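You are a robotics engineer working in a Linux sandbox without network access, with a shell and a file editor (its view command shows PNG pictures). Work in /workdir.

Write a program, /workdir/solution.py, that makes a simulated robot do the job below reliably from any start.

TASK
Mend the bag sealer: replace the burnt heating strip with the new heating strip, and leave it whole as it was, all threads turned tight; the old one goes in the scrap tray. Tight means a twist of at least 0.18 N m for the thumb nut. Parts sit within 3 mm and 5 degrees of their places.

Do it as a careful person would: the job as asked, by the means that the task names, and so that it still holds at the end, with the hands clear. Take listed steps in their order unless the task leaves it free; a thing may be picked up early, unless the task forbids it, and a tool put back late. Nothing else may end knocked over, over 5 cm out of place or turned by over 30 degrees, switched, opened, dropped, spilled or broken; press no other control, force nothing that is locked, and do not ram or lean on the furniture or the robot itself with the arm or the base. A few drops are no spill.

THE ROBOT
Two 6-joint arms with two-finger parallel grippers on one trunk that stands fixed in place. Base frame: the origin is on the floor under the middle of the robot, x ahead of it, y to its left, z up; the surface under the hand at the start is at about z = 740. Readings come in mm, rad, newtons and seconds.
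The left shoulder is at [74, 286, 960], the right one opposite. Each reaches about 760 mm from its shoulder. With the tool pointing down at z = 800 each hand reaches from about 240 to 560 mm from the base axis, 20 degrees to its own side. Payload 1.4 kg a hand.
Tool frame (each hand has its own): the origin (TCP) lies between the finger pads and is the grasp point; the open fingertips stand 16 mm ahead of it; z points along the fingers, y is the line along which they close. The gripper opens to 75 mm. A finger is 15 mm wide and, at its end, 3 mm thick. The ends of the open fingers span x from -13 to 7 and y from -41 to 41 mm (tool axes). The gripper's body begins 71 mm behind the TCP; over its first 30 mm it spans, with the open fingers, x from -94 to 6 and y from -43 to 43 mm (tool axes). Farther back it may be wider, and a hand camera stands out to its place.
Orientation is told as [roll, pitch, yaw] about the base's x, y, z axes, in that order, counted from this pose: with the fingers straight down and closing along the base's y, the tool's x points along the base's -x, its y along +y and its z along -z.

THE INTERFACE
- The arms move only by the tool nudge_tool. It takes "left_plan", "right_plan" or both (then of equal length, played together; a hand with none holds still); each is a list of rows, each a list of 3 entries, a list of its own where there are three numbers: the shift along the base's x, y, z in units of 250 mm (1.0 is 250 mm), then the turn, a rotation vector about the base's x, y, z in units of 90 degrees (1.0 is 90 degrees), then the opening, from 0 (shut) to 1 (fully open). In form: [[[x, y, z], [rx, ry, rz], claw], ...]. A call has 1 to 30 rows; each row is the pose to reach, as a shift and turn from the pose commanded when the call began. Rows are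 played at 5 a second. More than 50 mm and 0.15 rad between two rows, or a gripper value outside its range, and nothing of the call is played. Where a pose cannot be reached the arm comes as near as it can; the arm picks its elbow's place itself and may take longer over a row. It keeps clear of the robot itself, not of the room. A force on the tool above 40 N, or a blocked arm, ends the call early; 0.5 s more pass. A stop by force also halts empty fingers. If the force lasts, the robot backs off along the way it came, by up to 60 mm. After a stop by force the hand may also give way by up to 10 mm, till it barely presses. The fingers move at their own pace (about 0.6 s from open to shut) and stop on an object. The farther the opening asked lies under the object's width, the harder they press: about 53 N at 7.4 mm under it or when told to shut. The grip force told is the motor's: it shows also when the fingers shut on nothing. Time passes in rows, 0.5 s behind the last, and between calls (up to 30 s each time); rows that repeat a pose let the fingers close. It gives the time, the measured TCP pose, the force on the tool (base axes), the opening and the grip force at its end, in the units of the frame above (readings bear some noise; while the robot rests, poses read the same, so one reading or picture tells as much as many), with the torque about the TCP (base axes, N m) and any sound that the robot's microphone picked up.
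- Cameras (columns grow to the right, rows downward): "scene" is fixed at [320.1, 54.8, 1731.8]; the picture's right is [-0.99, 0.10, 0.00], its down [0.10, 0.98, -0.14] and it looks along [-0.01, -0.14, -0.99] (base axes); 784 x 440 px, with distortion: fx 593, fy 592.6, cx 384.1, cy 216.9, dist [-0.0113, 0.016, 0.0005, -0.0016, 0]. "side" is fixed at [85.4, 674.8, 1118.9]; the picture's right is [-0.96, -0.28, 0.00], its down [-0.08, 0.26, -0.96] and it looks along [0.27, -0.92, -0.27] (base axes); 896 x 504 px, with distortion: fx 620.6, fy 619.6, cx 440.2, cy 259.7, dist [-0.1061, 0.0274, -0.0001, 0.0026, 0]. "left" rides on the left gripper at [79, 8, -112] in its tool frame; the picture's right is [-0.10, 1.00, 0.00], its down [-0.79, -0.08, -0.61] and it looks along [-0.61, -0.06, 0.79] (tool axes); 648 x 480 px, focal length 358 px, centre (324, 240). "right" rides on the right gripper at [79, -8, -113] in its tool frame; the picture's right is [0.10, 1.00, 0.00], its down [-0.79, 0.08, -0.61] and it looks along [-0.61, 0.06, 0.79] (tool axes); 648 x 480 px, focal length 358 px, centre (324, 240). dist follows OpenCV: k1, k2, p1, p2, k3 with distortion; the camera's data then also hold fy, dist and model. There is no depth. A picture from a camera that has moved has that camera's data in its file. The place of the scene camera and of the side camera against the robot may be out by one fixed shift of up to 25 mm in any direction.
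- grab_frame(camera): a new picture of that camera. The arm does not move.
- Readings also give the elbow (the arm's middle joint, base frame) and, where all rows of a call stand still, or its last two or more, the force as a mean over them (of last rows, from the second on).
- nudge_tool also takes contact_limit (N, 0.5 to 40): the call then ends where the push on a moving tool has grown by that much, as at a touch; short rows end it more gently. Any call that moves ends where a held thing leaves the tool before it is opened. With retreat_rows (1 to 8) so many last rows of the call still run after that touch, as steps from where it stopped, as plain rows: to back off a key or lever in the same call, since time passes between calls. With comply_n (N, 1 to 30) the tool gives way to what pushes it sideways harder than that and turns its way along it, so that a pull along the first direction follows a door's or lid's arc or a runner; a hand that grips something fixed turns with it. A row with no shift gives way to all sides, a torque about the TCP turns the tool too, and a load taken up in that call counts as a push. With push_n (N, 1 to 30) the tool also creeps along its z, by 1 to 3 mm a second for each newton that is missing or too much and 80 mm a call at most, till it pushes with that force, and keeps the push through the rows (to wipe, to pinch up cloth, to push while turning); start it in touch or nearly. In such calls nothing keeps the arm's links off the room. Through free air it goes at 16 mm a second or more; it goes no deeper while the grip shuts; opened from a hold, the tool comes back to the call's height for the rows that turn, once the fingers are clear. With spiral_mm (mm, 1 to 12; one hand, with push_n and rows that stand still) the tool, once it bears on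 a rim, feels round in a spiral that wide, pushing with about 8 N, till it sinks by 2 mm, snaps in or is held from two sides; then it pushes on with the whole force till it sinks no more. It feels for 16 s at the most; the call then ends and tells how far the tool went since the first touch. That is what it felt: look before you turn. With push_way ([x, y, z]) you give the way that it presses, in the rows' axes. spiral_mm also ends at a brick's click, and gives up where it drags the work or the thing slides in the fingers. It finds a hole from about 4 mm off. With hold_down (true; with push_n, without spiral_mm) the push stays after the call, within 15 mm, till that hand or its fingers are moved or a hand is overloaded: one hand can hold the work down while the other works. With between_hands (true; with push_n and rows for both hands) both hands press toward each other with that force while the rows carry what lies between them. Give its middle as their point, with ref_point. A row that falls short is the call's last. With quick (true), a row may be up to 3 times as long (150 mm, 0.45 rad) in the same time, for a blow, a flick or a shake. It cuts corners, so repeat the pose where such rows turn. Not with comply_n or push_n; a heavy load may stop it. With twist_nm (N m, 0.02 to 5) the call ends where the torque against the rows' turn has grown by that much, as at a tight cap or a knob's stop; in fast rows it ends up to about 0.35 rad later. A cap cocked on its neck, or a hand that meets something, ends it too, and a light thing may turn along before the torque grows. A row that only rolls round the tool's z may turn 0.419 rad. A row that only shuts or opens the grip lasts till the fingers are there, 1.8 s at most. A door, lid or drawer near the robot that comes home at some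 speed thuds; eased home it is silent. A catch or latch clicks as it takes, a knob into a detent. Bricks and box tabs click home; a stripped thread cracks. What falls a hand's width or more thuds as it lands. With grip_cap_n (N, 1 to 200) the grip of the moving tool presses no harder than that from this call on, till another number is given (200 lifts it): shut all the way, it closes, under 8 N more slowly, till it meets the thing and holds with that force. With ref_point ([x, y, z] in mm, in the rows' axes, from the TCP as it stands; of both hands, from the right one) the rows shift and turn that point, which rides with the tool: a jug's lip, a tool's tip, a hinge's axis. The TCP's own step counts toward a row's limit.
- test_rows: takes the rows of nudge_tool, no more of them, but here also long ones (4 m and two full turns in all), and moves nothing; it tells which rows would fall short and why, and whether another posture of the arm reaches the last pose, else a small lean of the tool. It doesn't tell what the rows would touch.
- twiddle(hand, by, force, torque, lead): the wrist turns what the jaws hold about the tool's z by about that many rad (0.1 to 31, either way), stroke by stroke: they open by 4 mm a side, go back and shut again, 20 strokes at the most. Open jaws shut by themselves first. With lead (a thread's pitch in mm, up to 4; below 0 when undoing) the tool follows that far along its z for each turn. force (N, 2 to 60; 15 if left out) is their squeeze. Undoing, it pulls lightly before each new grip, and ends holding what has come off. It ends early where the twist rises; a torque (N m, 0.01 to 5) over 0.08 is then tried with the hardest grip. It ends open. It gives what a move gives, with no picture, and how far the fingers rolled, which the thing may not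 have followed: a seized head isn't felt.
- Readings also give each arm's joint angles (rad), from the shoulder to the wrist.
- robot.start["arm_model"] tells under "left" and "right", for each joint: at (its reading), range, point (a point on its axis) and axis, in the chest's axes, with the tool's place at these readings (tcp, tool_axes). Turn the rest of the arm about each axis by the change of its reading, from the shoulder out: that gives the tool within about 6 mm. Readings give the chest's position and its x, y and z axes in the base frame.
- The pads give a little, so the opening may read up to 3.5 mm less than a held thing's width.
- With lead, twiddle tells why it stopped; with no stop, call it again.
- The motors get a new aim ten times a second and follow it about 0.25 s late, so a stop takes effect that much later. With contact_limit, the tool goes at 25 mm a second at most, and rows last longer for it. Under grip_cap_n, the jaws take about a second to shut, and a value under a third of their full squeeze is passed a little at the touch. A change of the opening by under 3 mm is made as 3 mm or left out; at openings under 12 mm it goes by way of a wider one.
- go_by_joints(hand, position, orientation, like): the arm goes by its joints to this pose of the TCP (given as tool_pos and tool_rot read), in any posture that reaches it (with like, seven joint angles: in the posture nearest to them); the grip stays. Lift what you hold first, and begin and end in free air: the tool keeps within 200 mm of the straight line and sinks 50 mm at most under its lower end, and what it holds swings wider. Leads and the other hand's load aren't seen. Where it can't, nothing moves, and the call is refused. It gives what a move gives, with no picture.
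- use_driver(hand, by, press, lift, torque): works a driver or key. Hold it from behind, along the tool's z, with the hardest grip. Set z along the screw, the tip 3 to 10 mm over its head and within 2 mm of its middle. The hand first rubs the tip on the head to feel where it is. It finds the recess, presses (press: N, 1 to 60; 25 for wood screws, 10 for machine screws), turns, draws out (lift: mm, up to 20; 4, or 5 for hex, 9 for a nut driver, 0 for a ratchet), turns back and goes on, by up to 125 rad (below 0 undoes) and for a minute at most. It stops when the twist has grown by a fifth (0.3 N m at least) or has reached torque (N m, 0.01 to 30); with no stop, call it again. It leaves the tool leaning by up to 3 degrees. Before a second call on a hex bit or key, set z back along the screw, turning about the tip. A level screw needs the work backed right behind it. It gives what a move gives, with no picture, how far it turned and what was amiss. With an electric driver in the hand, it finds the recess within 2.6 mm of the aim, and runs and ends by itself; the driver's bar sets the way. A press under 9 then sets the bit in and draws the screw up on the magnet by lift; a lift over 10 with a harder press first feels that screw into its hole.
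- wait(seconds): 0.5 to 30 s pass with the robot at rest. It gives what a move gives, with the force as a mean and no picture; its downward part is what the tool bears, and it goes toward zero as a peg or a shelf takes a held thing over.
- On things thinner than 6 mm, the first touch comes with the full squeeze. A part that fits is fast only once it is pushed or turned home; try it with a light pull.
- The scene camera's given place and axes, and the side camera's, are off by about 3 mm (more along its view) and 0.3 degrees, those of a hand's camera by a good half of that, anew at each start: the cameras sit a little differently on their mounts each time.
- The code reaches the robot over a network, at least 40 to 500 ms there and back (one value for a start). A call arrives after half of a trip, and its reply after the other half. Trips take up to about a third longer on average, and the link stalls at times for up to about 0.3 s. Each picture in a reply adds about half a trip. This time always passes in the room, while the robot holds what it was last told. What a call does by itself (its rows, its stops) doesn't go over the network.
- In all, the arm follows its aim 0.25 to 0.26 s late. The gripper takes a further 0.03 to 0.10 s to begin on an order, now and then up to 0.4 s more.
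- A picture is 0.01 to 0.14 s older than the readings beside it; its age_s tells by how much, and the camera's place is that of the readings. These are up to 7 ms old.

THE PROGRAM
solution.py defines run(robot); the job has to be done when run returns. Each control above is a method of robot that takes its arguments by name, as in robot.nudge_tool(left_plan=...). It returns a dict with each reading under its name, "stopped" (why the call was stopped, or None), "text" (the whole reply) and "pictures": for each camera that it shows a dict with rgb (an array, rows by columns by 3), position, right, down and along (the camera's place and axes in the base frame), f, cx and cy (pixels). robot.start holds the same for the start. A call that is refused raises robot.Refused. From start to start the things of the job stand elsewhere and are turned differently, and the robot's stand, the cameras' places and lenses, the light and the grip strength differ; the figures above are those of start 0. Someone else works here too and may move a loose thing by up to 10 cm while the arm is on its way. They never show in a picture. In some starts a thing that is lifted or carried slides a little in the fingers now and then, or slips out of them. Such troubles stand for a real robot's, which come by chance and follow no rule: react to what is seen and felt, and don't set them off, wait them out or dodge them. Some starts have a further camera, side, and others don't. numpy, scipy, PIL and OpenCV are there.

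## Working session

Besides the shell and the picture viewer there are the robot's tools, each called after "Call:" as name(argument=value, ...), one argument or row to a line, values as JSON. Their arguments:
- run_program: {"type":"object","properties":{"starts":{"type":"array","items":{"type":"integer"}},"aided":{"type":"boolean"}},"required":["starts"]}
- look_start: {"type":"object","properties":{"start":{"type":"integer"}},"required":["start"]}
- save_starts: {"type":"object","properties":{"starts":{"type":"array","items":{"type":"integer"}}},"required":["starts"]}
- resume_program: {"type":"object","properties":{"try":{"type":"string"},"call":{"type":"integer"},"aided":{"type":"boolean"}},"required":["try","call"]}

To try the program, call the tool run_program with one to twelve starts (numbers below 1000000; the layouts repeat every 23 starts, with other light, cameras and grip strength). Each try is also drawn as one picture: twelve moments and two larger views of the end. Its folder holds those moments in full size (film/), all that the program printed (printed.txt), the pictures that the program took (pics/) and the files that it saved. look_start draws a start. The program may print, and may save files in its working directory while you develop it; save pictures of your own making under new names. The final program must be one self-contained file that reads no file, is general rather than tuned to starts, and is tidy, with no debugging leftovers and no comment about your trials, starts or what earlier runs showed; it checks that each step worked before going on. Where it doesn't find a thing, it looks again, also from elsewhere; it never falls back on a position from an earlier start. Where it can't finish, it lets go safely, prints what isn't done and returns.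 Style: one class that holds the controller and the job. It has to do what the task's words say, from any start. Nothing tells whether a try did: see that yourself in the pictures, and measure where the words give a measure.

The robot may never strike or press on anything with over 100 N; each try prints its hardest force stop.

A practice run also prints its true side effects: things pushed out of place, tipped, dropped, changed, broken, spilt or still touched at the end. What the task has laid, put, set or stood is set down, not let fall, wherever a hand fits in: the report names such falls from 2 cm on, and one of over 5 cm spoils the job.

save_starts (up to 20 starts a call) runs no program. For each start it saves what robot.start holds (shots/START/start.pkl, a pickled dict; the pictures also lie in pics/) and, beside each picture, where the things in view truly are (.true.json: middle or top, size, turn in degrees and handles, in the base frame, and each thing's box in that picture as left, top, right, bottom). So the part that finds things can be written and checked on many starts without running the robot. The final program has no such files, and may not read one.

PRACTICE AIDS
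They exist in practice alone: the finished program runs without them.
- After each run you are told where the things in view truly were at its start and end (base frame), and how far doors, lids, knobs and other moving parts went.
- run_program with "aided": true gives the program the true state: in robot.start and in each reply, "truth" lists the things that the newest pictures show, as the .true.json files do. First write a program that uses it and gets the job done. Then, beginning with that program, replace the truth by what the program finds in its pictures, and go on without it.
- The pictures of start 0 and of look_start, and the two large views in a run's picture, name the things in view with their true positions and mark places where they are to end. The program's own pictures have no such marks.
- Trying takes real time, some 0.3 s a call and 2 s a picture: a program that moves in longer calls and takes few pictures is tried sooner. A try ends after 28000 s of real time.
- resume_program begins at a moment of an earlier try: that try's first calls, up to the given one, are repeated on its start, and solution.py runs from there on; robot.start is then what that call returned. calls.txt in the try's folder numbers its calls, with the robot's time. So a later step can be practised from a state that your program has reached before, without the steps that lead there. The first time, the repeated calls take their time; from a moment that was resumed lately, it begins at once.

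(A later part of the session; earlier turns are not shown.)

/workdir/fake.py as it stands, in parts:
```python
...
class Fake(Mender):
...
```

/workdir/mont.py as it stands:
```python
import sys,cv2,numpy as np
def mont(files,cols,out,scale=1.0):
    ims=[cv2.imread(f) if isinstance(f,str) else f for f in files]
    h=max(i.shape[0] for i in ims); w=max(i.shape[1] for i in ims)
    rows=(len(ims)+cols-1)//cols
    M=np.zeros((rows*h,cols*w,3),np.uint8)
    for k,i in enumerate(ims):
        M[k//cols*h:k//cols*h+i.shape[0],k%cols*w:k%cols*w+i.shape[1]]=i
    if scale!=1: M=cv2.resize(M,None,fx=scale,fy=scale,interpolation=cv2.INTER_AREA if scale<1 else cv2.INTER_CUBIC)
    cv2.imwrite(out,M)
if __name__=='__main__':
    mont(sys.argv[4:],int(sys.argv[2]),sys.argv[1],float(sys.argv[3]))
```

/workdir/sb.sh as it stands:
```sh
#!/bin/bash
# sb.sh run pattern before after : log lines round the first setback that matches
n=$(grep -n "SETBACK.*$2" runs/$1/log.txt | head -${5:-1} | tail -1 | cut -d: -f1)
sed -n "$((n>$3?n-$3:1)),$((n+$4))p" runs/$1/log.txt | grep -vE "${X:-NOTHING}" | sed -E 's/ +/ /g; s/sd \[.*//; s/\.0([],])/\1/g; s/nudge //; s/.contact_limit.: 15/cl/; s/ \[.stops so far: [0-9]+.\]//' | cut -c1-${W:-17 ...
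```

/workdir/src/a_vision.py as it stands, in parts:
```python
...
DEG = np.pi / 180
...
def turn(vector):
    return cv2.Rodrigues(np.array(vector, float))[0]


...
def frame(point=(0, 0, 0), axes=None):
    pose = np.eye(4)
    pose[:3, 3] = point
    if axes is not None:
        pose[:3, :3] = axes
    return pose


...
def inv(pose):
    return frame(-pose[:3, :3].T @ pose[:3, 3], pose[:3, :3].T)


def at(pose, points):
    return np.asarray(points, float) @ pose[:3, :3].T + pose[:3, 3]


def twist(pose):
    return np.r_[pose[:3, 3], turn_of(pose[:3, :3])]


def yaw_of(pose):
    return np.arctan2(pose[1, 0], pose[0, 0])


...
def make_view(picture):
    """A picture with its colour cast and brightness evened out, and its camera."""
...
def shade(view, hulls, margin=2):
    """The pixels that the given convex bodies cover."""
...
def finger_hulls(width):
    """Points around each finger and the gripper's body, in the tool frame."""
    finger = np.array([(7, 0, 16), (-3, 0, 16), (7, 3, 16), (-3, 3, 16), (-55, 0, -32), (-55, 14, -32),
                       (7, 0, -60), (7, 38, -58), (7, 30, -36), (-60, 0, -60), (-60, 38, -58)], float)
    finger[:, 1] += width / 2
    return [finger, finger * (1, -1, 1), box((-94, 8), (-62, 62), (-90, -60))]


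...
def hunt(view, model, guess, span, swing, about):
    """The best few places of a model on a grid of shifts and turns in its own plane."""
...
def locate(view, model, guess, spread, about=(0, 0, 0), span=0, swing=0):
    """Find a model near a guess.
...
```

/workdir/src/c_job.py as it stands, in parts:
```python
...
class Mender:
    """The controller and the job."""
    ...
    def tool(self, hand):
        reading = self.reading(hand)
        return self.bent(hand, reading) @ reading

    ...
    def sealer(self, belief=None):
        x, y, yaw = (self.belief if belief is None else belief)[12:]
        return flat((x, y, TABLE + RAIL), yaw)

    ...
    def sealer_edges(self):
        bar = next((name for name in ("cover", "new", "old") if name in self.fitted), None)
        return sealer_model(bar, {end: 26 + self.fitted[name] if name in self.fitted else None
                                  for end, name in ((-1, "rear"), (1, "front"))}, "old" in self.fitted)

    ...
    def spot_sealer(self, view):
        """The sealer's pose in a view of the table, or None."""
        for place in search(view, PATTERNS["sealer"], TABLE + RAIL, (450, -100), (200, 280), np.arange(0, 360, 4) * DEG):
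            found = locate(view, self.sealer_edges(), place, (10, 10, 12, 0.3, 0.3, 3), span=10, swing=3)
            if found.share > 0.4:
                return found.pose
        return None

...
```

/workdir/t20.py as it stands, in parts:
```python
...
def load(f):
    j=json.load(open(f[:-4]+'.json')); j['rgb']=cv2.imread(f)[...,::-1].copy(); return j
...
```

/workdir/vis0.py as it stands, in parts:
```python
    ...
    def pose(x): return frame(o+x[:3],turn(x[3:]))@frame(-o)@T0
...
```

```bash
cd /workdir && sed -n 1,50p runs/051_start100/log.txt | sed -E 's/ +/ /g; s/sd \[.*//' | cut -c1-190; echo; ./sb.sh 051_start97 "sealer isn" 14 30
```

```text
 0.0 #0 > survey
 2.5 #1 nudge l n9 d[-61.8 240.7 -6.7] r[ 0.5 -0. 23. ] -> [230.2, 399.7, 989.5] F[0.3, 0.0, 0.1] M[-0.04, 0.02, -0.02] w75.1 0N 
 2.5 #2 locate 1 finger_model span 4 share 0.47 vis 1.0 chg [-1.34 1.16 1.92 -0. 0. 0. ] 
 5.0 #3 nudge r n8 d[ -70.9 -214.2 -8.2] r[-0.2 -0.4 -0.3] -> [237.2, -340.3, 989.9] F[1.5, 0.5, 1.1] M[-0.05, -0.02, -0.02] w75.1 0N 
 5.0 #4 locate 2 finger_model span 4 share 0.47 vis 1.0 chg [ 0.88 -2.1 -1.34 -0. 0. 0. ] 
 5.0 #4 > find_things
 5.0 #7 locate 3 sealer_model span 10 share 0.92 vis 0.51 chg [-1.82 -0.59 -5.42 0.21 -0.03 0.72] 
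 9.5 #8 nudge l n12 d[ 169.9 -308. -60.5] r[ -1.3 -15.6 -53.7] -> [401.3, 94.5, 930.6] F[-1.0, 0.9, -0.8] M[0.0, 0.03, -0.05] w75.1 0N 
 9.5 #9 locate 4 sealer_model span 32 share 0.44 vis 0.3 chg [-20.91 -6.83 15.87 -4.97 1.89 -3.03] 
 9.5 #9 !! SETBACK see_sealer the sealer isn't where it was
 9.5 #9 > regroup
 9.5 #9 > regroup
 9.5 #9 CHECKPOINT regroup 9
 9.5 #9 CHECKPOINT regroup 9
 9.5 #9 > survey
 13.6 #10 nudge l n12 d[-169.5 306.3 60.4] r[ 1.5 16. 53.2] -> [232.3, 398.4, 991.4] F[-0.6, -0.5, -0.1] M[0.0, 0.0, -0.03] w75.1 0N 
 13.6 #11 locate 5 finger_model span 4 share 0.48 vis 1.0 chg [-1.36 1.16 1.92 -0. 0. -0. ] 
 15.0 #12 nudge r n2 d[-0.2 0.3 1.1] r[ 0.3 0.1 -0.1] -> [235.7, -339.2, 990.6] F[0.3, 0.3, 0.6] M[-0.03, 0.02, -0.01] w75.1 0N 
 15.0 #13 locate 6 finger_model span 4 share 0.46 vis 1.0 chg [ 0.88 -2.1 -1.35 -0. 0. 0. ] 
 15.0 #13 > find_things
 15.0 #16 locate 7 sealer_model span 10 share 0.92 vis 0.5 chg [-1.83 -0.66 -5.62 0.2 -0.04 0.73] 
 19.3 #17 nudge l n12 d[ 167.9 -306.7 -62.4] r[ -1.1 -15.8 -53.3] -> [401.1, 91.4, 930.2] F[-0.2, 0.1, -0.3] M[0.0, 0.0, 0.01] w75.1 0N 
 19.3 #18 locate 8 sealer_model span 32 share 0.44 vis 0.31 chg [-23.48 -8.03 13.86 -4.91 3.61 -4.23] 
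 19.3 #18 !! SETBACK see_sealer the sealer isn't where it was
 19.3 #18 > regroup
 19.3 #18 > regroup
 19.3 #18 CHECKPOINT regroup 18
 19.3 #18 CHECKPOINT regroup 18
 19.3 #18 > survey
 23.3 #19 nudge l n12 d[-169.3 309.4 60.8] r[ 1.1 15.8 53.7] -> [230.2, 401.0, 988.7] F[0.9, -0.1, -0.2] M[-0.03, 0.01, 0.03] w75.1 0N 
 23.3 #20 locate 9 finger_model span 4 share 0.46 vis 1.0 chg [-1.35 1.16 1.93 -0. 0. 0. ] 
 24.6 #21 nudge r n2 d[ 0.5 -0.3 0.2] r[-0.2 -0.2 0.1] -> [235.9, -340.0, 991.2] F[-0.2, 0.9, 0.5] M[-0.02, 0.01, 0.02] w75.1 0N 
 24.6 #22 locate 10 finger_model span 4 share 0.48 vis 1.0 chg [ 0.87 -2.1 -1.34 -0. 0. 0. ] 
 24.6 #22 > find_things
 24.6 #25 locate 11 sealer_model span 10 share 0.92 vis 0.51 chg [-1.77 -0.52 -5.14 0.21 -0.02 0.73] 
 29.0 #26 nudge l n12 d[ 169.8 -309.3 -59.7] r[ -1.1 -15.9 -53.8] -> [401.3, 93.0, 930.2] F[-0.8, 0.7, -0.2] M[-0.02, -0.01, -0.03] w75.1 0N 
 29.0 #27 locate 12 sealer_model span 32 share 0.42 vis 0.3 chg [-20.36 -6.16 16.6 -4.49 2.77 -3.73] 
 29.0 #27 !! SETBACK see_sealer the sealer isn't where it was
 29.0 #27 > regroup
 29.0 #27 > regroup
 29.0 #27 CHECKPOINT regroup 27
 29.0 #27 CHECKPOINT regroup 27
 29.0 #27 > survey
 33.1 #28 nudge l n12 d[-169.5 307.8 60.8] r[ 0.9 16. 53.7] -> [229.2, 397.5, 989.4] F[-0.1, -0.9, 0.1] M[0.01, -0.02, -0.01] w75.1 0N 
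 33.1 #29 locate 13 finger_model span 4 share 0.46 vis 1.0 chg [-1.35 1.16 1.93 -0. 0. 0. ] 
 34.4 #30 nudge r n2 d[ 0.4 0. -0.1] r[-0.2 -0.1 0.2] -> [237.4, -340.2, 991.1] F[-0.5, 0.1, -0.3] M[-0.01, -0.03, 0.03] w75.1 0N 
 34.4 #31 locate 14 finger_model span 4 share 0.48 vis 1.0 chg [ 0.87 -2.1 -1.34 -0. 0. 0. ] 
 34.4 #31 > find_things
 34.4 #34 locate 15 sealer_model span 10 share 0.91 vis 0.5 chg [-1.94 -0.76 -5.96 0.21 -0.04 0.75] 
 38.9 #35 nudge l n12 d[ 171. -305.9 -60.4] r[ -1. -15.9 -53.5] -> [402.8, 96.4, 930.7] F[-0.5, 0.4, -0.9] M[-0.03, -0.03, -0.01] w75.1 0N 

 555.8 #226 locate 59 cover_model span 6 share 0.86 vis 0.29 chg [ 0.54 0.12 -0.39 0.11 -0.37 0.05] 
 555.8 #226 locate 60 cover_model span 30 share 0.87 vis 0.29 chg [ 0.96 0.13 -0.66 -0.09 -1.04 -0.06] 
 555.8 #226 held [-63.3 0.2 8.5] [-179.9 -2.2 -179.8]
 555.8 #226 locate 61 sealer_model span 8 share 0.88 vis 0.24 chg [ 0.61 0.04 0.14 0.66 -0.17 0.05] 
 558.0 #227 r n2 d[ 0.4 1. -1.7] r[ 0.4 -0.1 0.4] -> [450.6, -72.2, 859.1] F[-0.2, 0.3, -0.5] M[-0.07, -0.01, -0.01] w23.5 58N 
 559.4 #228 r n2 d[ 0.1 -0. -2.9] r[ 0. -0.1 -0.1] -> [451.2, -70.9, 856.6] F[0.2, 0.6, -0.9] M[-0.03, 0.02, 0.02] w23.5 58N 
 559.4 #228 above 4 [ -0.45 -1.39 -15.57] -0.02
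 561.5 #229 r n6 d[ 1.1 -0.4 14.9] r[-0.3 0.1 -0. ] -> [451.7, -71.5, 869] F[0.2, -0.9, 0] M[-0.06, 0.04, 0] w23.5 58N 
 563.5 #230 r n5 d[ 1.3 -0.8 -9. ] r[-0. -0. -0.] -> [453.3, -70.8, 864.8] F[-1.2, -0.2, 0.1] M[-0.06, -0.03, -0.01] w23.5 58N 
 563.5 #231 locate 62 cover_model span 6 share 0.87 vis 0.29 chg [ 0.38 0.08 -0.08 0.04 -0.28 0.05] 
 563.5 #231 locate 63 cover_model span 30 share 0.87 vis 0.28 chg [ 0.82 0.07 -0.21 0.02 -1.18 -0.08] 
 563.5 #231 held [-63.2 0.2 8.3] [-179.9 -2.3 -179.8]
 563.5 #231 locate 64 sealer_model span 8 share 0.59 vis 0.2 chg [-0.63 -0.49 -0.34 0.74 0. -0.11] 
 563.5 #231 locate 65 sealer_model span 32 share 0.58 vis 0.2 chg [-0.61 -0.49 -0.35 0.75 -0.08 -0.1 ] 
 563.5 #231 !! SETBACK see_sealer the sealer isn't where it was
 563.5 #231 > regroup
 563.5 #231 > regroup
 568.1 #232 r n9 d[-0.2 1. 29.4] r[-0. 0. 0.] -> [452.2, -71.7, 888.3] F[-0.3, 0, -0.9] M[-0.02, 0.01, -0.01] w23.5 58N 
 573.9 #233 r n20 d[-204.4 -268.5 100.8] r[ -3.6 5.6 -90.5] -> [246.3, -337.3, 993.6] F[-1, -0.1, -1.3] M[0, 0.05, 0.05] w23.5 58N 
 573.9 #236 locate 66 sealer_model span 10 share 0.67 vis 0.9 chg [-1.52 0.04 0.68 -0.05 0.04 -1.53] 
 573.9 #236 > set_aside
 573.9 #236 > way_to_park cover
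 573.9 #236 spot right [ 285. -350. 751.] [ 0. 0. 60.3] cpu 0.41
 573.9 #236 > put
 582.6 #237 r n19 d[ 21. -69.3 -207.7] r[-1.2 -0.9 60.2] -> [269.7, -408.3, 786] F[0.1, -0.4, 0.2] M[-0.06, -0.02, 0.02] w23.5 58N 
 582.6 #238 locate 67 cover_model span 6 share 0.87 vis 0.29 chg [ 0.93 0.02 -0.95 0.24 -0.49 0.08] 
 582.6 #238 locate 68 cover_model span 30 share 0.87 vis 0.29 chg [ 1.32 0.03 -1.03 0.46 -1.33 -0.05] 
 582.6 #238 held [-63.7 0.1 9. ] [-179.7 -2.1 -179.8]
 585.0 #239 r n3 d[ -2.6 1.3 -13.3] r[-0.4 0.2 0.1] -> [267.5, -407, 772.6] F[0.1, -0.8, -0.2] M[-0.03, 0.03, 0] w23.5 58N 
 586.9 #240 r n5 d[ -0.2 -0. -15. ] r[-0.4 0. 0.1] {cl} -> [266.3, -406, 759.5] F[-1.1, 0.6, 2.2] M[-0.09, 0.1, 0.01] w23.5 58N 
 588.3 #241 r n2 d[ 0. -0. -1.9] r[-0. 0. -0.] {cl} -> [266.1, -406.4, 759.1] F[-0.7, 0.3, 2.5] M[-0.13, 0.13, 0] w23.5 58N 
 589.6 #242 r n2 d[-1. 0.6 3.4] r[-0.2 0.5 -0.1] -> [266, -405.9, 759.4] F[0.4, 1.1, -1.3] M[-0.05, 0, -0.01] w23.5 58N 
 591.4 #243 r n3 d[0. 0. 0.] r[-0. 0. 0.] -> [266.1, -405.5, 759.4] F[-0.7, 1, 0.1] M[0, 0.01, -0.02] w32.5 0N 
 593.2 #244 r n4 d[-0.1 0.9 28.4] r[-0.1 0.1 0.1] -> [264.4, -404.5, 786.9] F[0.6, 0.3, 0.4] M[0.02, 0, 0] w32.5 0N 
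 593.2 #244 CHECKPOINT put 244
 593.2 #244 > find_things
 596.1 #245 r n10 d[-16.8 65. 203.5] r[ 1.8 0.2 -60.4] -> [249, -338.3, 989.4] F[0.4, -0.2, 0.4] M[0.03, -0.03, -0.04] w32.5 0N 
 596.1 #248 locate 69 sealer_model span 10 share 0.68 vis 0.91 chg [-1.51 0.05 1.01 -0.04 0.04 -1.54] 
 596.1 #248 locate 70 cover_model span 6 share 0.95 vis 1.0 chg [-3.39 -0.09 0.11 -0. 0.02 -0.06] 
 596.1 #248 locate 71 cover_model span 6 share 0.35 vis 1.0 chg [-0.06 -1.83 0.03 -0. -0. -1.94] 
 596.1 #248 locate 72 cover_model span 6 share 0.35 vis 0.92 chg [ 0.02 0.58 0.03 -0. -0. -2.06] 
 596.1 #248 locate 73 nut_model span 6 share 0.9 vis 1.0 chg [ 0.46 -0.85 -0.01 -0. 0. 0. ] 
 596.1 #248 locate 74 nut_model span 6 share 0.5 vis 0.14 chg [-2.48 1.56 -0.01 -0. 0. 0. ] 
 596.1 #248 locate 75 old_strip_model span 6 share 0.79 vis 1.0 chg [ 1.27 -0.25 0.07 0.01 -0. 0.31] 
 596.1 #248 locate 76 old_strip_model span 6 share 0.46 vis 1.0 chg [ 2.01 -0.16 0.02 0.01 -0. 0.25] 
```

```bash
cd /workdir && python mont.py v/a.png 2 1.0 runs/051_start100/fit004.jpg runs/051_start97/fit064.jpg runs/051_start97/fit061.jpg runs/051_start97/fit066.jpg; ls runs/051_start100/pics | head -20; grep -h "span 32" runs/0{32,35,50,51}_start*/log.txt | grep sealer | awk '$1<40' | sed -E 's/ +/ /g; s/sd \[.*//' | awk '{print $9,$11}' | sort | head -12
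```

```text
000_left.json
000_left.png
000_right.json
000_right.png
000_scene.json
000_scene.png
000_side.json
000_side.png
002_left.json
002_left.png
005_right.json
005_right.png
006_scene.json
006_scene.png
007_left.json
007_left.png
008_right.json
008_right.png
010_left.json
010_left.png
0.42 0.3
0.44 0.28
0.44 0.3
0.44 0.31
0.8 0.5
0.81 [
0.82 0.51
0.82 0.6
0.83 0.53
0.83 [-2.49
0.84 [
0.85 [
```

View /workdir/v/a.png

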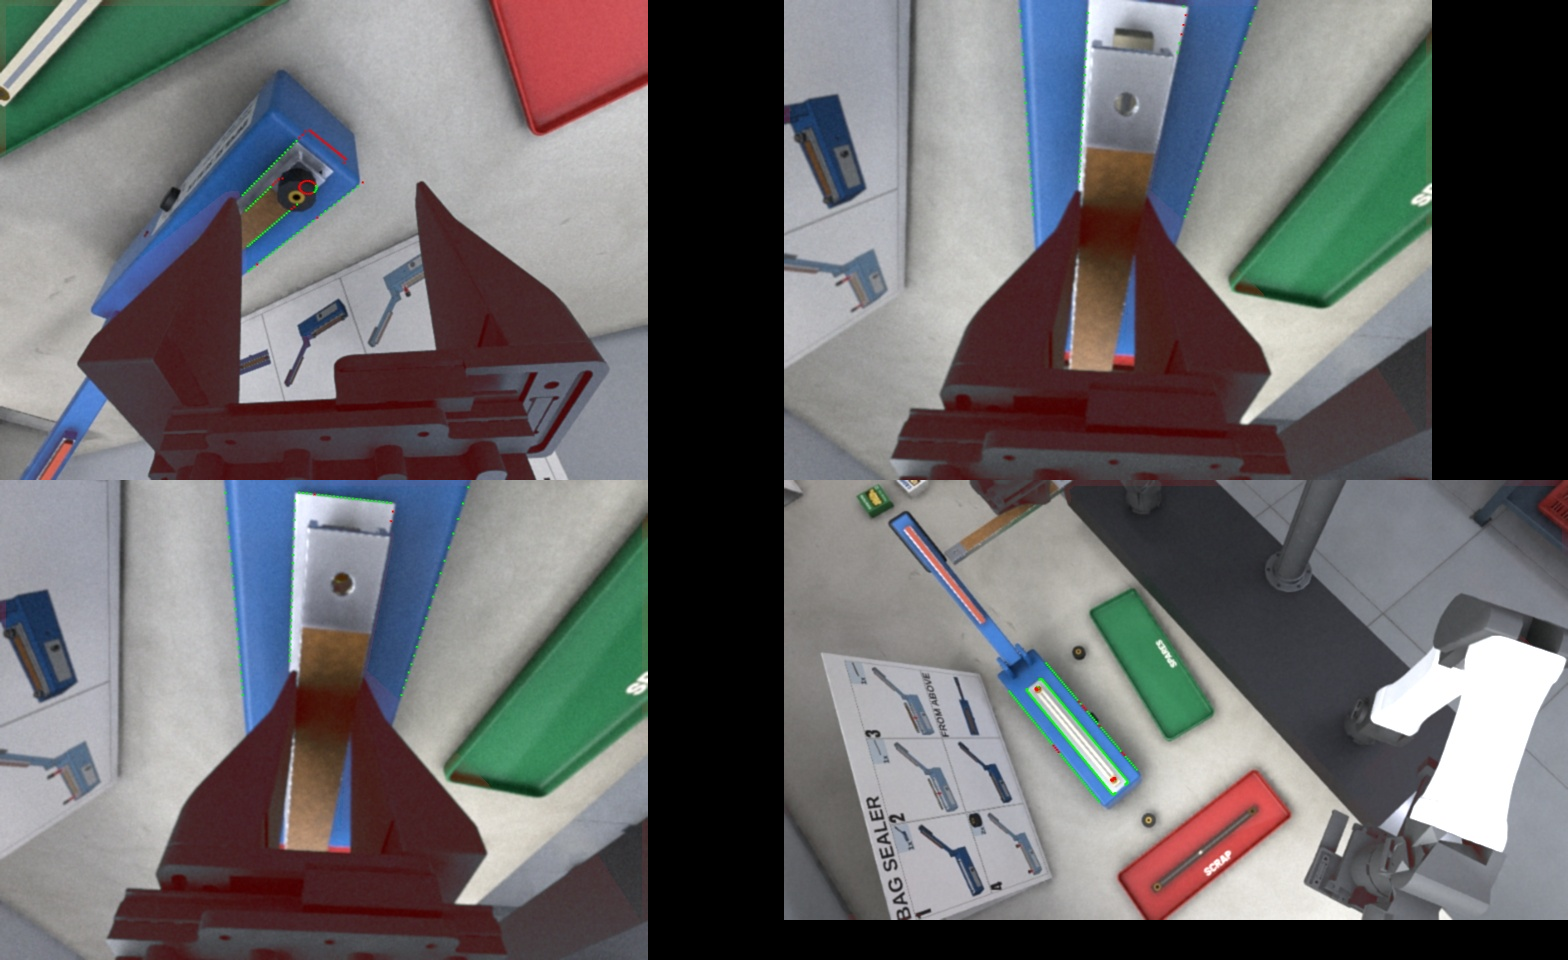

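```bash
cd /workdir && X="nudge" ./sb.sh 051_start98 "both studs" 22 4; echo; X="nudge" ./sb.sh 051_start102 "both studs" 22 4; echo;  grep -n "SETBACK\|STRAY\|EXAMINED\|spot \| pass " runs/051_start92/log.txt | cut -c1-200; ./sb.sh 051_start92 "missed" 22 14
```

```text
 515.6 #218 locate 64 cover_model span 30 share 0.86 vis 0.25 chg [-0.32 0.17 0.12 0.16 -0.12 -0.13] 
 515.6 #218 held [-65.2 0. 6.2] [-179.7 0. -179.9]
 515.6 #218 locate 65 sealer_model span 8 share 0.93 vis 0.28 chg [ 0.77 0.46 -0.06 0.26 0.07 0.09] 
 515.6 #218 astray [-0.49 1.06 -1.08] 0.11
 524.2 #222 locate 66 cover_model span 6 share 0.82 vis 0.25 chg [-0.56 0.21 -0.25 0.17 -1.01 0.3 ] 
 524.2 #222 locate 67 cover_model span 30 share 0.86 vis 0.24 chg [ 0.21 0.06 0.03 -0.1 -3.58 -0. ] 
 524.2 #222 held [-64.8 0.5 5.2] [-179.7 1.1 179.7]
 524.2 #222 locate 68 sealer_model span 8 share 0.93 vis 0.26 chg [0.88 0.6 0.21 0.14 0.09 0.24] 
 524.2 #222 seated [-0.23 -0.89 1.82] [-0.25 -1.63 4.4 ]
 529.3 #225 > check_seat cover
 536.8 #228 locate 69 sealer_model span 8 share 0.83 vis 0.6 chg [-0.57 0.03 -0.11 -0.11 -0.14 0.06] 
 536.8 #228 locate 70 cover_model span 2 share 0.9 vis 0.91 chg [ 0.43 -0.72 1.23 -0.56 -2.55 -1.08] 
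 536.8 #228 locate 71 cover_model span 2 share 0.91 vis 0.91 chg [ 0.73 -0.69 1.28 -0.56 0.66 -0.96] 
 536.8 #228 seated [ 0.4 -0.64 1.32] [ 0.13 -4.28 11.35]
 536.8 #228 !! SETBACK check_seat the strip cover isn't down on both studs
 536.8 #228 > regroup
 536.8 #228 > regroup
 536.8 #228 > find_things

 570.2 #242 locate 80 cover_model span 6 share 0.86 vis 0.25 chg [ 0.99 0.14 0.53 -0.62 -0.65 0.31] 
 570.2 #242 locate 81 cover_model span 30 share 0.86 vis 0.25 chg [ 1.12 0.07 0.72 -0.83 -1.23 0.23] 
 570.2 #242 held [-66.5 0.6 5.2] [179.2 0.8 179.7]
 570.2 #242 locate 82 sealer_model span 8 share 0.91 vis 0.26 chg [-0.31 -0.22 0.17 0.11 0.04 -0.06] 
 578.9 #246 locate 83 cover_model span 6 share 0.86 vis 0.24 chg [ 0.44 0.32 -0.41 -0.2 -1.23 0.32] 
 578.9 #246 locate 84 cover_model span 30 share 0.86 vis 0.24 chg [ 1.17 0.19 -0.36 -0.52 -3.45 0.04] 
 578.9 #246 held [-65.8 0.8 5.5] [179.6 1.4 179.7]
 578.9 #246 locate 85 sealer_model span 8 share 0.93 vis 0.26 chg [-0.06 -0.27 -0.07 0.02 0.09 0.09] 
 578.9 #246 seated [0.25 0.06 1.63] [ 0.23 -1.67 3.01]
 584.4 #249 > check_seat cover
 592.0 #252 locate 86 sealer_model span 8 share 0.78 vis 0.33 chg [-0.17 0.3 0.06 -0.05 0.03 0.08] 
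 592.0 #252 locate 87 cover_model span 2 share 0.87 vis 0.41 chg [ 0.62 -0.71 0.95 -0.45 -2.92 -0.99] 
 592.0 #252 locate 88 cover_model span 2 share 0.87 vis 0.41 chg [ 0.9 -0.76 0.72 -0.43 0.27 -0.91] 
 592.0 #252 seated [ 0.34 -0.66 0.94] [ 0.03 -4.35 11.96]
 592.0 #252 !! SETBACK check_seat the strip cover isn't down on both studs
 592.0 #252 > regroup
 592.0 #252 > regroup
 592.0 #252 > find_things

28:  26.6 #20    spot right [ 375. -110.  751.] [ 0.   0.  81.3] cpu 0.43
30:  26.6 #20    spot right [315.  -5. 754.] [ 0.   0.  49.2] cpu 0.07
93: 167.0 #72    spot right [ 375. -110.  751.] [ 0.   0.  81.7] cpu 0.44
95: 167.0 #72    spot right [ 345. -275.  754.] [ 0.  0. 80.] cpu 0.25
162: 311.8 #130    spot right [375. -95. 751.] [ 0.   0.  81.5] cpu 0.42
218: 370.0 #166 !! SETBACK install the new strip slipped out of the fingers
251: 372.0 #170    STRAY new (118, 4.5) [ 332.8 -221.3  780.6] [  0.3 -12.4  38.6] truth []
260: 384.2 #172    EXAMINED new (118, 4.5) 14.0  [ 332.2 -217.2  779.7] [  0.  -12.4  39.5]
262: 384.2 #172    pass ('right', '[ 281.8 -258.7  769.4] [-180.    12.4 -140.5]', '[350.    3.2 903.2] [-45.   0.   0.]', ['[284.   -7.8 907.8] [135.   0. 180.]', '[412.    6.7 906.7] [-135.    0. -1
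284: 412.9 #189 !! SETBACK pass_over the left hand missed the new strip
292: 418.8 #194    spot right [ 255. -245.  758.] [ 0.   0.  81.8] cpu 0.39
327: 432.5 #204    STRAY new (118, 4.5) [ 254.8 -248.5  758. ] [ 0.   0.  78.5] truth []
349: 474.0 #231    EXAMINED new (118, 4.5) 14.0  [ 253.3 -248.8  758. ] [ 0.   0.  78.4]
351: 474.0 #231    pass ('right', '[ 239.5 -316.2  762.1] [-180.    10.  -101.6]', '[350.    3.2 903.2] [-45.   0.   0.]', ['[281.2  -7.9 907.9] [134.6   7.1 172.9]', '[407.8   6.7 906.7] [-134.    10
372: 499.4 #245    spot left [375. 235. 749.] [ 0.   0.  -8.2] cpu 0.55
392: 513.2 #255    EXAMINED new (118, 7) 9 upright [378.  235.8 749. ] [ 0.   0.  -8.8]
395: 513.2 #255    spot left [ 255. -230.  753.] [  0.    0.  -98.2] cpu 8.56
 384.2 #172 pass ('right', '[ 281.8 -258.7 769.4] [-180. 12.4 -140.5]', '[350. 3.2 903.2] [-45. 0. 0.]', ['[284. -7.8 907.8] [135. 0. 180.]', '[412. 6.7 906.7] [-135. 0. -180.
 384.2 #172 > approach new
 387.9 #173 r n3 d[0. 0. 0.] r[ 0. -0. 0.] -> [283.6, -252.7, 820.7] F[-0.7, -0.8, 0.3] M[-0.01, -0.02, -0.06] w20.0 0N 
 388.9 #174 r n2 d[ -2.3 3.5 -24.1] r[-0.2 0.4 1.5] -> [281.9, -249.4, 797.1] F[-0.4, -0.6, 0] M[0, 0.01, -0.05] w20.0 0N 
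 388.9 #175 locate 55 contour_model span 8 share 0.75 vis 0.96 chg [ 2.1 -0.58 10.47 0.61 15.61 -0.11] 
 390.1 #176 r n2 d[ 5.2 4.6 -8.6] r[ 0. -0.3 -0.2] -> [284.9, -244.6, 787.4] F[1.2, -0.8, 0.1] M[0.02, 0.03, -0.02] w20.0 0N 
 391.0 #177 r n2 d[ 1.2 -0. 0.6] r[ 0. -0.3 -0.4] -> [285.6, -244.6, 787.4] F[0.2, 0, 0] M[0, 0.02, 0.03] w20.0 0N 
 392.0 #178 r n2 d[ 0.7 -0. 0.5] r[-0.1 -0.2 0. ] -> [285.9, -244.3, 787.4] F[0.3, -0.2, -0.2] M[0.01, -0.02, -0.01] w20.0 0N 
 393.7 #179 r n6 d[ 0.6 -0.2 -18.4] r[-0.2 -0.1 0. ] {cl} -> [289.9, -243.6, 771] F[-0.2, 0.3, 0.2] M[0, 0.04, 0.01] w20.0 0N 
 395.1 #180 r n3 d[0. 0. 0.] r[ 0. -0. 0.] -> [290, -243.4, 770.8] F[1.5, -0.6, 1.4] M[0.02, -0.02, -0.01] w8.0 53N 
 395.1 #180 > lift
 397.5 #181 r n9 d[ 2.6 1.3 28.8] r[-0.1 -0.8 -0. ] -> [289.8, -243.4, 797.2] F[0.4, -0.6, -0.3] M[0, 0, 0] w8.0 53N 
 397.5 #181 CHECKPOINT lift 181
 397.5 #181 > pass_over
 400.9 #182 r n14 d[-10.7 242.9 115.9] r[ 39. 30. -30.6] -> [280.2, -2.2, 914] F[-0.3, 0.3, -0.8] M[-0.02, 0.01, -0.01] w8.0 54N 
 401.9 #183 r n2 d[-1.1 1.7 -0.4] r[0.6 0.1 0.5] -> [280, 0.1, 913.8] F[0, 0.6, -0.6] M[-0.02, 0.04, -0.02] w8.0 53N 
 403.2 #184 l n3 d[0. 0. 0.] r[-0. -0. 0.] -> [224.5, 389.9, 990.5] F[0.9, 0.1, -0.1] M[-0.02, -0.01, 0.01] w50.0 0N 
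 406.4 #185 l n13 d[ 186.8 -333.9 -42.9] r[-43. -9.3 -19.4] -> [409.8, 58.2, 948.1] F[-0.8, 0, -0.4] M[-0.03, -0.01, -0.01] w50.0 0N 
 408.2 #186 l n6 d[ 2.4 -37. -38. ] r[ 0.1 0.2 -0.1] -> [414, 20.4, 915.3] F[-0.2, 1.4, 1.4] M[0.02, 0.05, 0] w50.0 0N 
 409.7 #187 l n3 d[ 0. -0. 0.] r[-0. 0. 0.] -> [415.2, 20.5, 910.9] F[0.3, 0, 0.3] M[0.02, -0.02, 0.02] w0.0 40N 
 411.3 #188 l n3 d[ 0. -0. 0.] r[-0. 0. 0.] -> [413.5, 17.4, 912.8] F[0.2, 0.3, 0.7] M[-0.01, 0.02, -0.02] w50.0 0N 
 412.9 #189 l n5 d[-2.9 35.1 31.7] r[ 0.4 0.1 -0.2] -> [409.8, 53.7, 937.7] F[0, -0.4, 0.3] M[-0.02, 0.01, -0.06] w50.0 0N 
 412.9 #189 !! SETBACK pass_over the left hand missed the new strip
 412.9 #189 > regroup
 412.9 #189 > regroup
 416.0 #190 l n13 d[-189.5 342.2 54.4] r[42.2 8.9 20. ] -> [221.1, 395.3, 994.7] F[-0.2, -0.7, -0.8] M[0.02, 0, -0.01] w50.0 0N 
 418.8 #191 r n11 d[ -37.6 -331.6 75.9] r[-45.4 -1.7 -1.3] -> [240.7, -329.6, 987.8] F[-0.2, 0.4, -1.6] M[-0.01, 0.01, -0.03] w8.0 53N 
 418.8 #194 locate 56 sealer_model span 10 share 0.98 vis 1.0 chg [ 0.65 1.55 0.12 0.13 -0.05 1.82] 
 418.8 #194 > set_aside
 418.8 #194 > way_to_park new
 418.8 #194 spot right [ 255. -245. 758.] [ 0. 0. 81.8] cpu 0.39
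 418.8 #194 > put
 422.9 #195 r n12 d[ 5.8 30. -198.8] r[-1.1 -3.6 81.7] -> [254.5, -296.6, 793.2] F[0.7, -1.3, 2.5] M[0.41, -0.04, -0.05] w8.0 53N 
 424.0 #196 r n3 d[ -8. -3. -18.1] r[-1.9 1.5 0.4] -> [251.8, -296.5, 775.4] F[0.9, -0.2, 3] M[0.44, -0.05, -0.08] w8.0 53N 
 425.6 #197 r n5 d[ -3. -1.7 -15.1] r[-0.7 1. 0.3] {cl} -> [250.5, -296.1, 760.5] F[0, -0.3, 1.9] M[0.47, -0.04, -0.08] w8.0 54N 
 426.6 #198 r n2 d[4. 3.5 0.3] r[ 0.6 -0.5 -0. ] -> [250, -295.1, 759.7] F[-0.3, -0.2, 2.7] M[0.42, -0.12, -0.01] w8.0 53N 
 427.9 #199 r n3 d[ 0. 0. -0.] r[ 0. -0. 0.] -> [244, -298.8, 759.6] F[-0.3, 0.1, 0.5] M[0.02, -0.02, -0.01] w20.0 0N 
```

```bash
cd /workdir && grep -n "locate 4 sealer\|locate 6 sealer" runs/0{32,35,50,51}_start*/log.txt | sed -E 's/.*chg \[([^]]*)\].*/\1/' | awk '{printf "%.0f,%.0f,%.0f,%.0f  ", $1,$2,$3,$6}'; echo; cat > t30.py <<'E'
# first look of the survey with larger errors: replay on saved pictures
import sys,json,glob,time,re,pickle
from fake import *
from PIL import Image
def pic(run,n,cam):
    d=json.load(open(f'runs/{run}/pics/{n:03d}_{cam}.json')); d['rgb']=np.array(Image.open(f'runs/{run}/pics/{n:03d}_{cam}.png').convert('RGB')); return d
print(pic('051_start100',10,'left').keys())
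E
python t30.py; grep -n "def see_sealer" -A16 src/c_job.py
```

```text
-13,6,4,-0  -6,0,-1,-2  14,-10,-1,1  6,-4,3,-2  -9,10,-1,4  -7,16,-6,-4  -7,-3,0,-2  2,6,-1,3  9,4,-1,-2  1,2,-1,3  -4,13,-0,-1  2,10,6,-2  3,-13,5,-1  -1,-4,-4,1  -3,14,1,-1  -2,8,-2,4  15,10,3,3  2,0,3,3  6,8,5,1  6,-4,3,1  4,15,0,1  -3,3,1,-4  7,9,2,1  7,-11,9,-5  12,1,-2,0  4,7,-2,3  1,19,-2,1  2,13,2,-2  -16,0,4,-1  9,-8,4,2  16,8,1,-1  4,4,0,3  1,8,1,-2  3,6,3,-4  -8,4,1,-2  3,9,1,-1  5,1,3,-5  13,-11,5,1  -1,20,0,3  3,4,3,-2  18,5,-2,-2  -1,7,-1,1  -15,2,13,-4  3,-21,-3,5  -3,9,1,2  -3,6,-1,-0  -9,1,4,0  -7,3,-0,-1  -11,18,2,1  -1,6,-1,-0  12,6,-0,0  5,1,3,-2  11,7,-1,3  -10,14,-5,-3  3,-19,1,-2  2,1,-1,3  6,4,-0,-2  -1,3,-1,3  15,7,-0,-1  5,8,5,-2  1,1,5,-2  0,-3,-3,1  -6,11,-1,-1  -4,9,-2,4  -2,6,2,3  0,1,5,3  -15,-4,5,1  2,-5,3,1  -8,-1,2,1  -7,4,2,-3  -4,16,2,1  7,-9,9,-6  -21,-7,16,-3  -15,20,4,-1  -4,1,-1,-2  5,17,0,-1  2,9,5,-2  -5,12,-1,0  3,9,-2,3  16,14,-1,1  0,13,1,-2  -3,-16,5,-1  13,-10,4,2  6,2,0,-2  3,2,-1,3  15,1,1,-2  3,5,2,-4  -9,15,1,-3  2,6,0,-0  -3,5,3,-4  14,-13,5,1  1,14,0,3  4,2,2,-2  -6,7,-2,-2  -1,9,-0,1  
dict_keys(['position', 'right', 'down', 'along', 'f', 'cx', 'cy', 'age_s', 'rgb'])
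303:    def see_sealer(self, view, span=8):
304-        """Find the sealer in a hand's view and learn the arm's offsets from it. Returns its pose as that view has it."""
305-        guess, hand = self.sealer(), view.hand
306-        about = np.array([np.clip(at(inv(guess), view.tool[:3, 3])[0], -STUD_X, STUD_X), 0, 0])
307-        few_edges = "cover" in self.fitted and "old" not in self.fitted
308-        spread = (15, 15, 0.5, 0.2, 0.2, 4) if few_edges else (15, 15, 6, 3, 3, 4)
309-        found = locate(view, self.sealer_edges(), guess, spread, about, span, span // 5)
310-        if found.share < 0.6:
311-            if span < 30:
312-                return self.see_sealer(view, 32)
313-            raise Setback("the sealer isn't where it was")
314-        as_read = inv(self.bent(hand, view.reading)) @ found.pose
315-
316-        def miss(belief):
317-            seen = self.bent(hand, view.reading, belief) @ as_read
318-            return twist(frame(-about) @ inv(self.sealer(belief)) @ seen @ frame(about))
319-
```

```bash
cd /workdir && cat >> t30.py <<'E'
run='051_start100'
m=Fake(8); v=make_view(pic(run,6,'scene')); seen=Mender.spot_sealer(m,v); print(seen[:3,3],np.degrees(yaw_of(seen)))
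m.belief[12:]=*seen[:2,3],yaw_of(seen)
view=make_view(pic(run,10,'left')); tool=view.pose@inv(m.camera['left']); view.pose=tool@frame((1.34,-1.16,-1.92))@m.camera['left']
view.blind|=shade(view,[at(tool,h) for h in finger_hulls(75)],3)
guess=m.sealer(); about=np.array([108.,0,0])
for span,sw in ((32,6),(48,6),(48,9),(64,6),(64,9)):
    t=time.process_time(); f=locate(view,m.sealer_edges(),guess,(15,15,6,3,3,4),about,span,sw)
    print(span,sw,round(f.share,2),(twist(frame(-about)@inv(guess)@f.pose@frame(about))/(1,1,1,DEG,DEG,DEG)).round(1),round(time.process_time()-t,1))
for sp,p in hunt.__globals__['distinct']([(0,guess)],about,3) and [(0,p) for p in hunt(view,m.sealer_edges(),guess,32,6,about)]: print((twist(frame(-about)@inv(guess)@p@frame(about))/(1,1,1,DEG,DEG,DEG)).round(1))
E
python t30.py
```

```text
dict_keys(['position', 'right', 'down', 'along', 'f', 'cx', 'cy', 'age_s', 'rgb'])
[455.01380442 -29.62238918 811.57874292] 104.71979672415189
32 6 0.45 [-20.9  -6.8  15.8  -5.    1.8  -3. ] 1.0
48 6 0.94 [-34.   -6.8  15.3  -4.9   3.9  -4.3] 1.5
48 9 0.94 [-34.   -6.8  15.3  -4.9   3.9  -4.3] 2.0
64 6 0.94 [-34.   -6.8  15.3  -4.9   3.8  -4.3] 1.3
64 9 0.94 [-34.   -6.8  15.3  -4.9   3.8  -4.3] 1.8
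[-12.4 -12.4   0.    0.    0.    0. ]
[-28.9 -12.4   0.    0.    0.    0. ]
[-14.  -9.   0.   0.   0.   3.]
```

```bash
cd /workdir && cat > t31.py <<'E'
exec(open('t30.py').read().split("print(pic(")[0])
rng=np.random.default_rng(int(sys.argv[1])); m=Fake(8); res={}
for run in sorted(glob.glob('runs/051_start*'))[int(sys.argv[1])::2]:
    run=run[5:]; v=make_view(pic(run,6,'scene')); seen=Mender.spot_sealer(m,v); m.belief[12:]=*seen[:2,3],yaw_of(seen)
    for n,hand,x in ((10,'left',108.),(15,'right',-108.)):
        try: view=make_view(pic(run,n,hand))
        except FileNotFoundError: continue
        tool=view.pose@inv(m.camera[hand]); view.blind|=shade(view,[at(tool,h) for h in finger_hulls(75)],3); about=np.array([x,0,0])
        true=locate(view,m.sealer_edges(),m.sealer(),(15,15,6,3,3,4),about,60,8)
        if true.share<0.75: print(run,hand,'?',true.share); continue
        for k in range(6):
            e=rng.normal(size=6)*(18,18,9,3*DEG,3*DEG,3.5*DEG); guess=true.pose@frame(about+e[:3],turn(e[3:]))@frame(-about)
            for key,(span,sw,spread) in dict(a=(32,6,(15,15,6,3,3,4)),b=(60,8,(15,15,6,3,3,4)),c=(60,12,(15,15,6,3,3,4))).items():
                f=locate(view,m.sealer_edges(),guess,spread,about,span,sw); d=np.linalg.norm((at(f.pose,about)-at(true.pose,about)))
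                res.setdefault(key,[]).append('ok' if d<3 and f.share>0.6 else 'none' if f.share<0.6 else 'false%.0f/%.2f'%(d,f.share))
from collections import Counter
for k,v in res.items(): print(k,Counter(v))
E
python t31.py 0 & python t31.py 1; wait
```

```text
051_start100 right ? 0.48026315789473684Traceback (most recent call last):
  File "/workdir/t31.py", line 4, in <module>
    run=run[5:]; v=make_view(pic(run,6,'scene')); seen=Mender.spot_sealer(m,v); m.belief[12:]=*seen[:2,3],yaw_of(seen)
                             ~~~^^^^^^^^^^^^^^^
  File "<string>", line 6, in pic
FileNotFoundError: [Errno 2] No such file or directory: 'runs/051_start95/pics/006_scene.json'
Traceback (most recent call last):
  File "/workdir/t31.py", line 4, in <module>
    run=run[5:]; v=make_view(pic(run,6,'scene')); seen=Mender.spot_sealer(m,v); m.belief[12:]=*seen[:2,3],yaw_of(seen)
                             ~~~^^^^^^^^^^^^^^^
  File "<string>", line 6, in pic
FileNotFoundError: [Errno 2] No such file or directory: 'runs/051_start92/pics/006_scene.json'
```

```bash
cd /workdir && ls runs/051_start92/pics | grep png | head -14 | tr '\n' ' '; python - <<'E'
s=open('/workdir/t31.py').read()
s=s.replace("v=make_view(pic(run,6,'scene'));","o=0 if glob.glob(f'runs/{run}/pics/006_scene*') else -1; N=lambda c,k:sorted(int(f.split('/')[-1][:3]) for f in glob.glob(f'runs/{run}/pics/*_{c}.png'))[k]; v=make_view(pic(run,N('scene',1),'scene'));")
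s=s.replace("((10,'left',108.),(15,'right',-108.))","((N('left',3),'left',108.),(N('right',3),'right',-108.))")
open('/workdir/t31.py','w').write(s)
E
python t31.py 0 & python t31.py 1; wait
```

```text
000_left.png 000_right.png 000_scene.png 000_side.png 002_left.png 004_right.png 005_scene.png 006_left.png 007_right.png 009_left.png 012_left.png 016_right.png 018_right.png 021_scene.png 051_start100 right ? 0.48026315789473684
a Counter({'ok': 59, 'none': 6, 'false6/0.63': 1})
b Counter({'ok': 66})
c Counter({'ok': 66})
a Counter({'ok': 67, 'none': 4, 'false5/0.70': 1})
b Counter({'ok': 70, 'none': 1, 'false7/0.70': 1})
c Counter({'ok': 70, 'none': 1, 'false7/0.70': 1})
```

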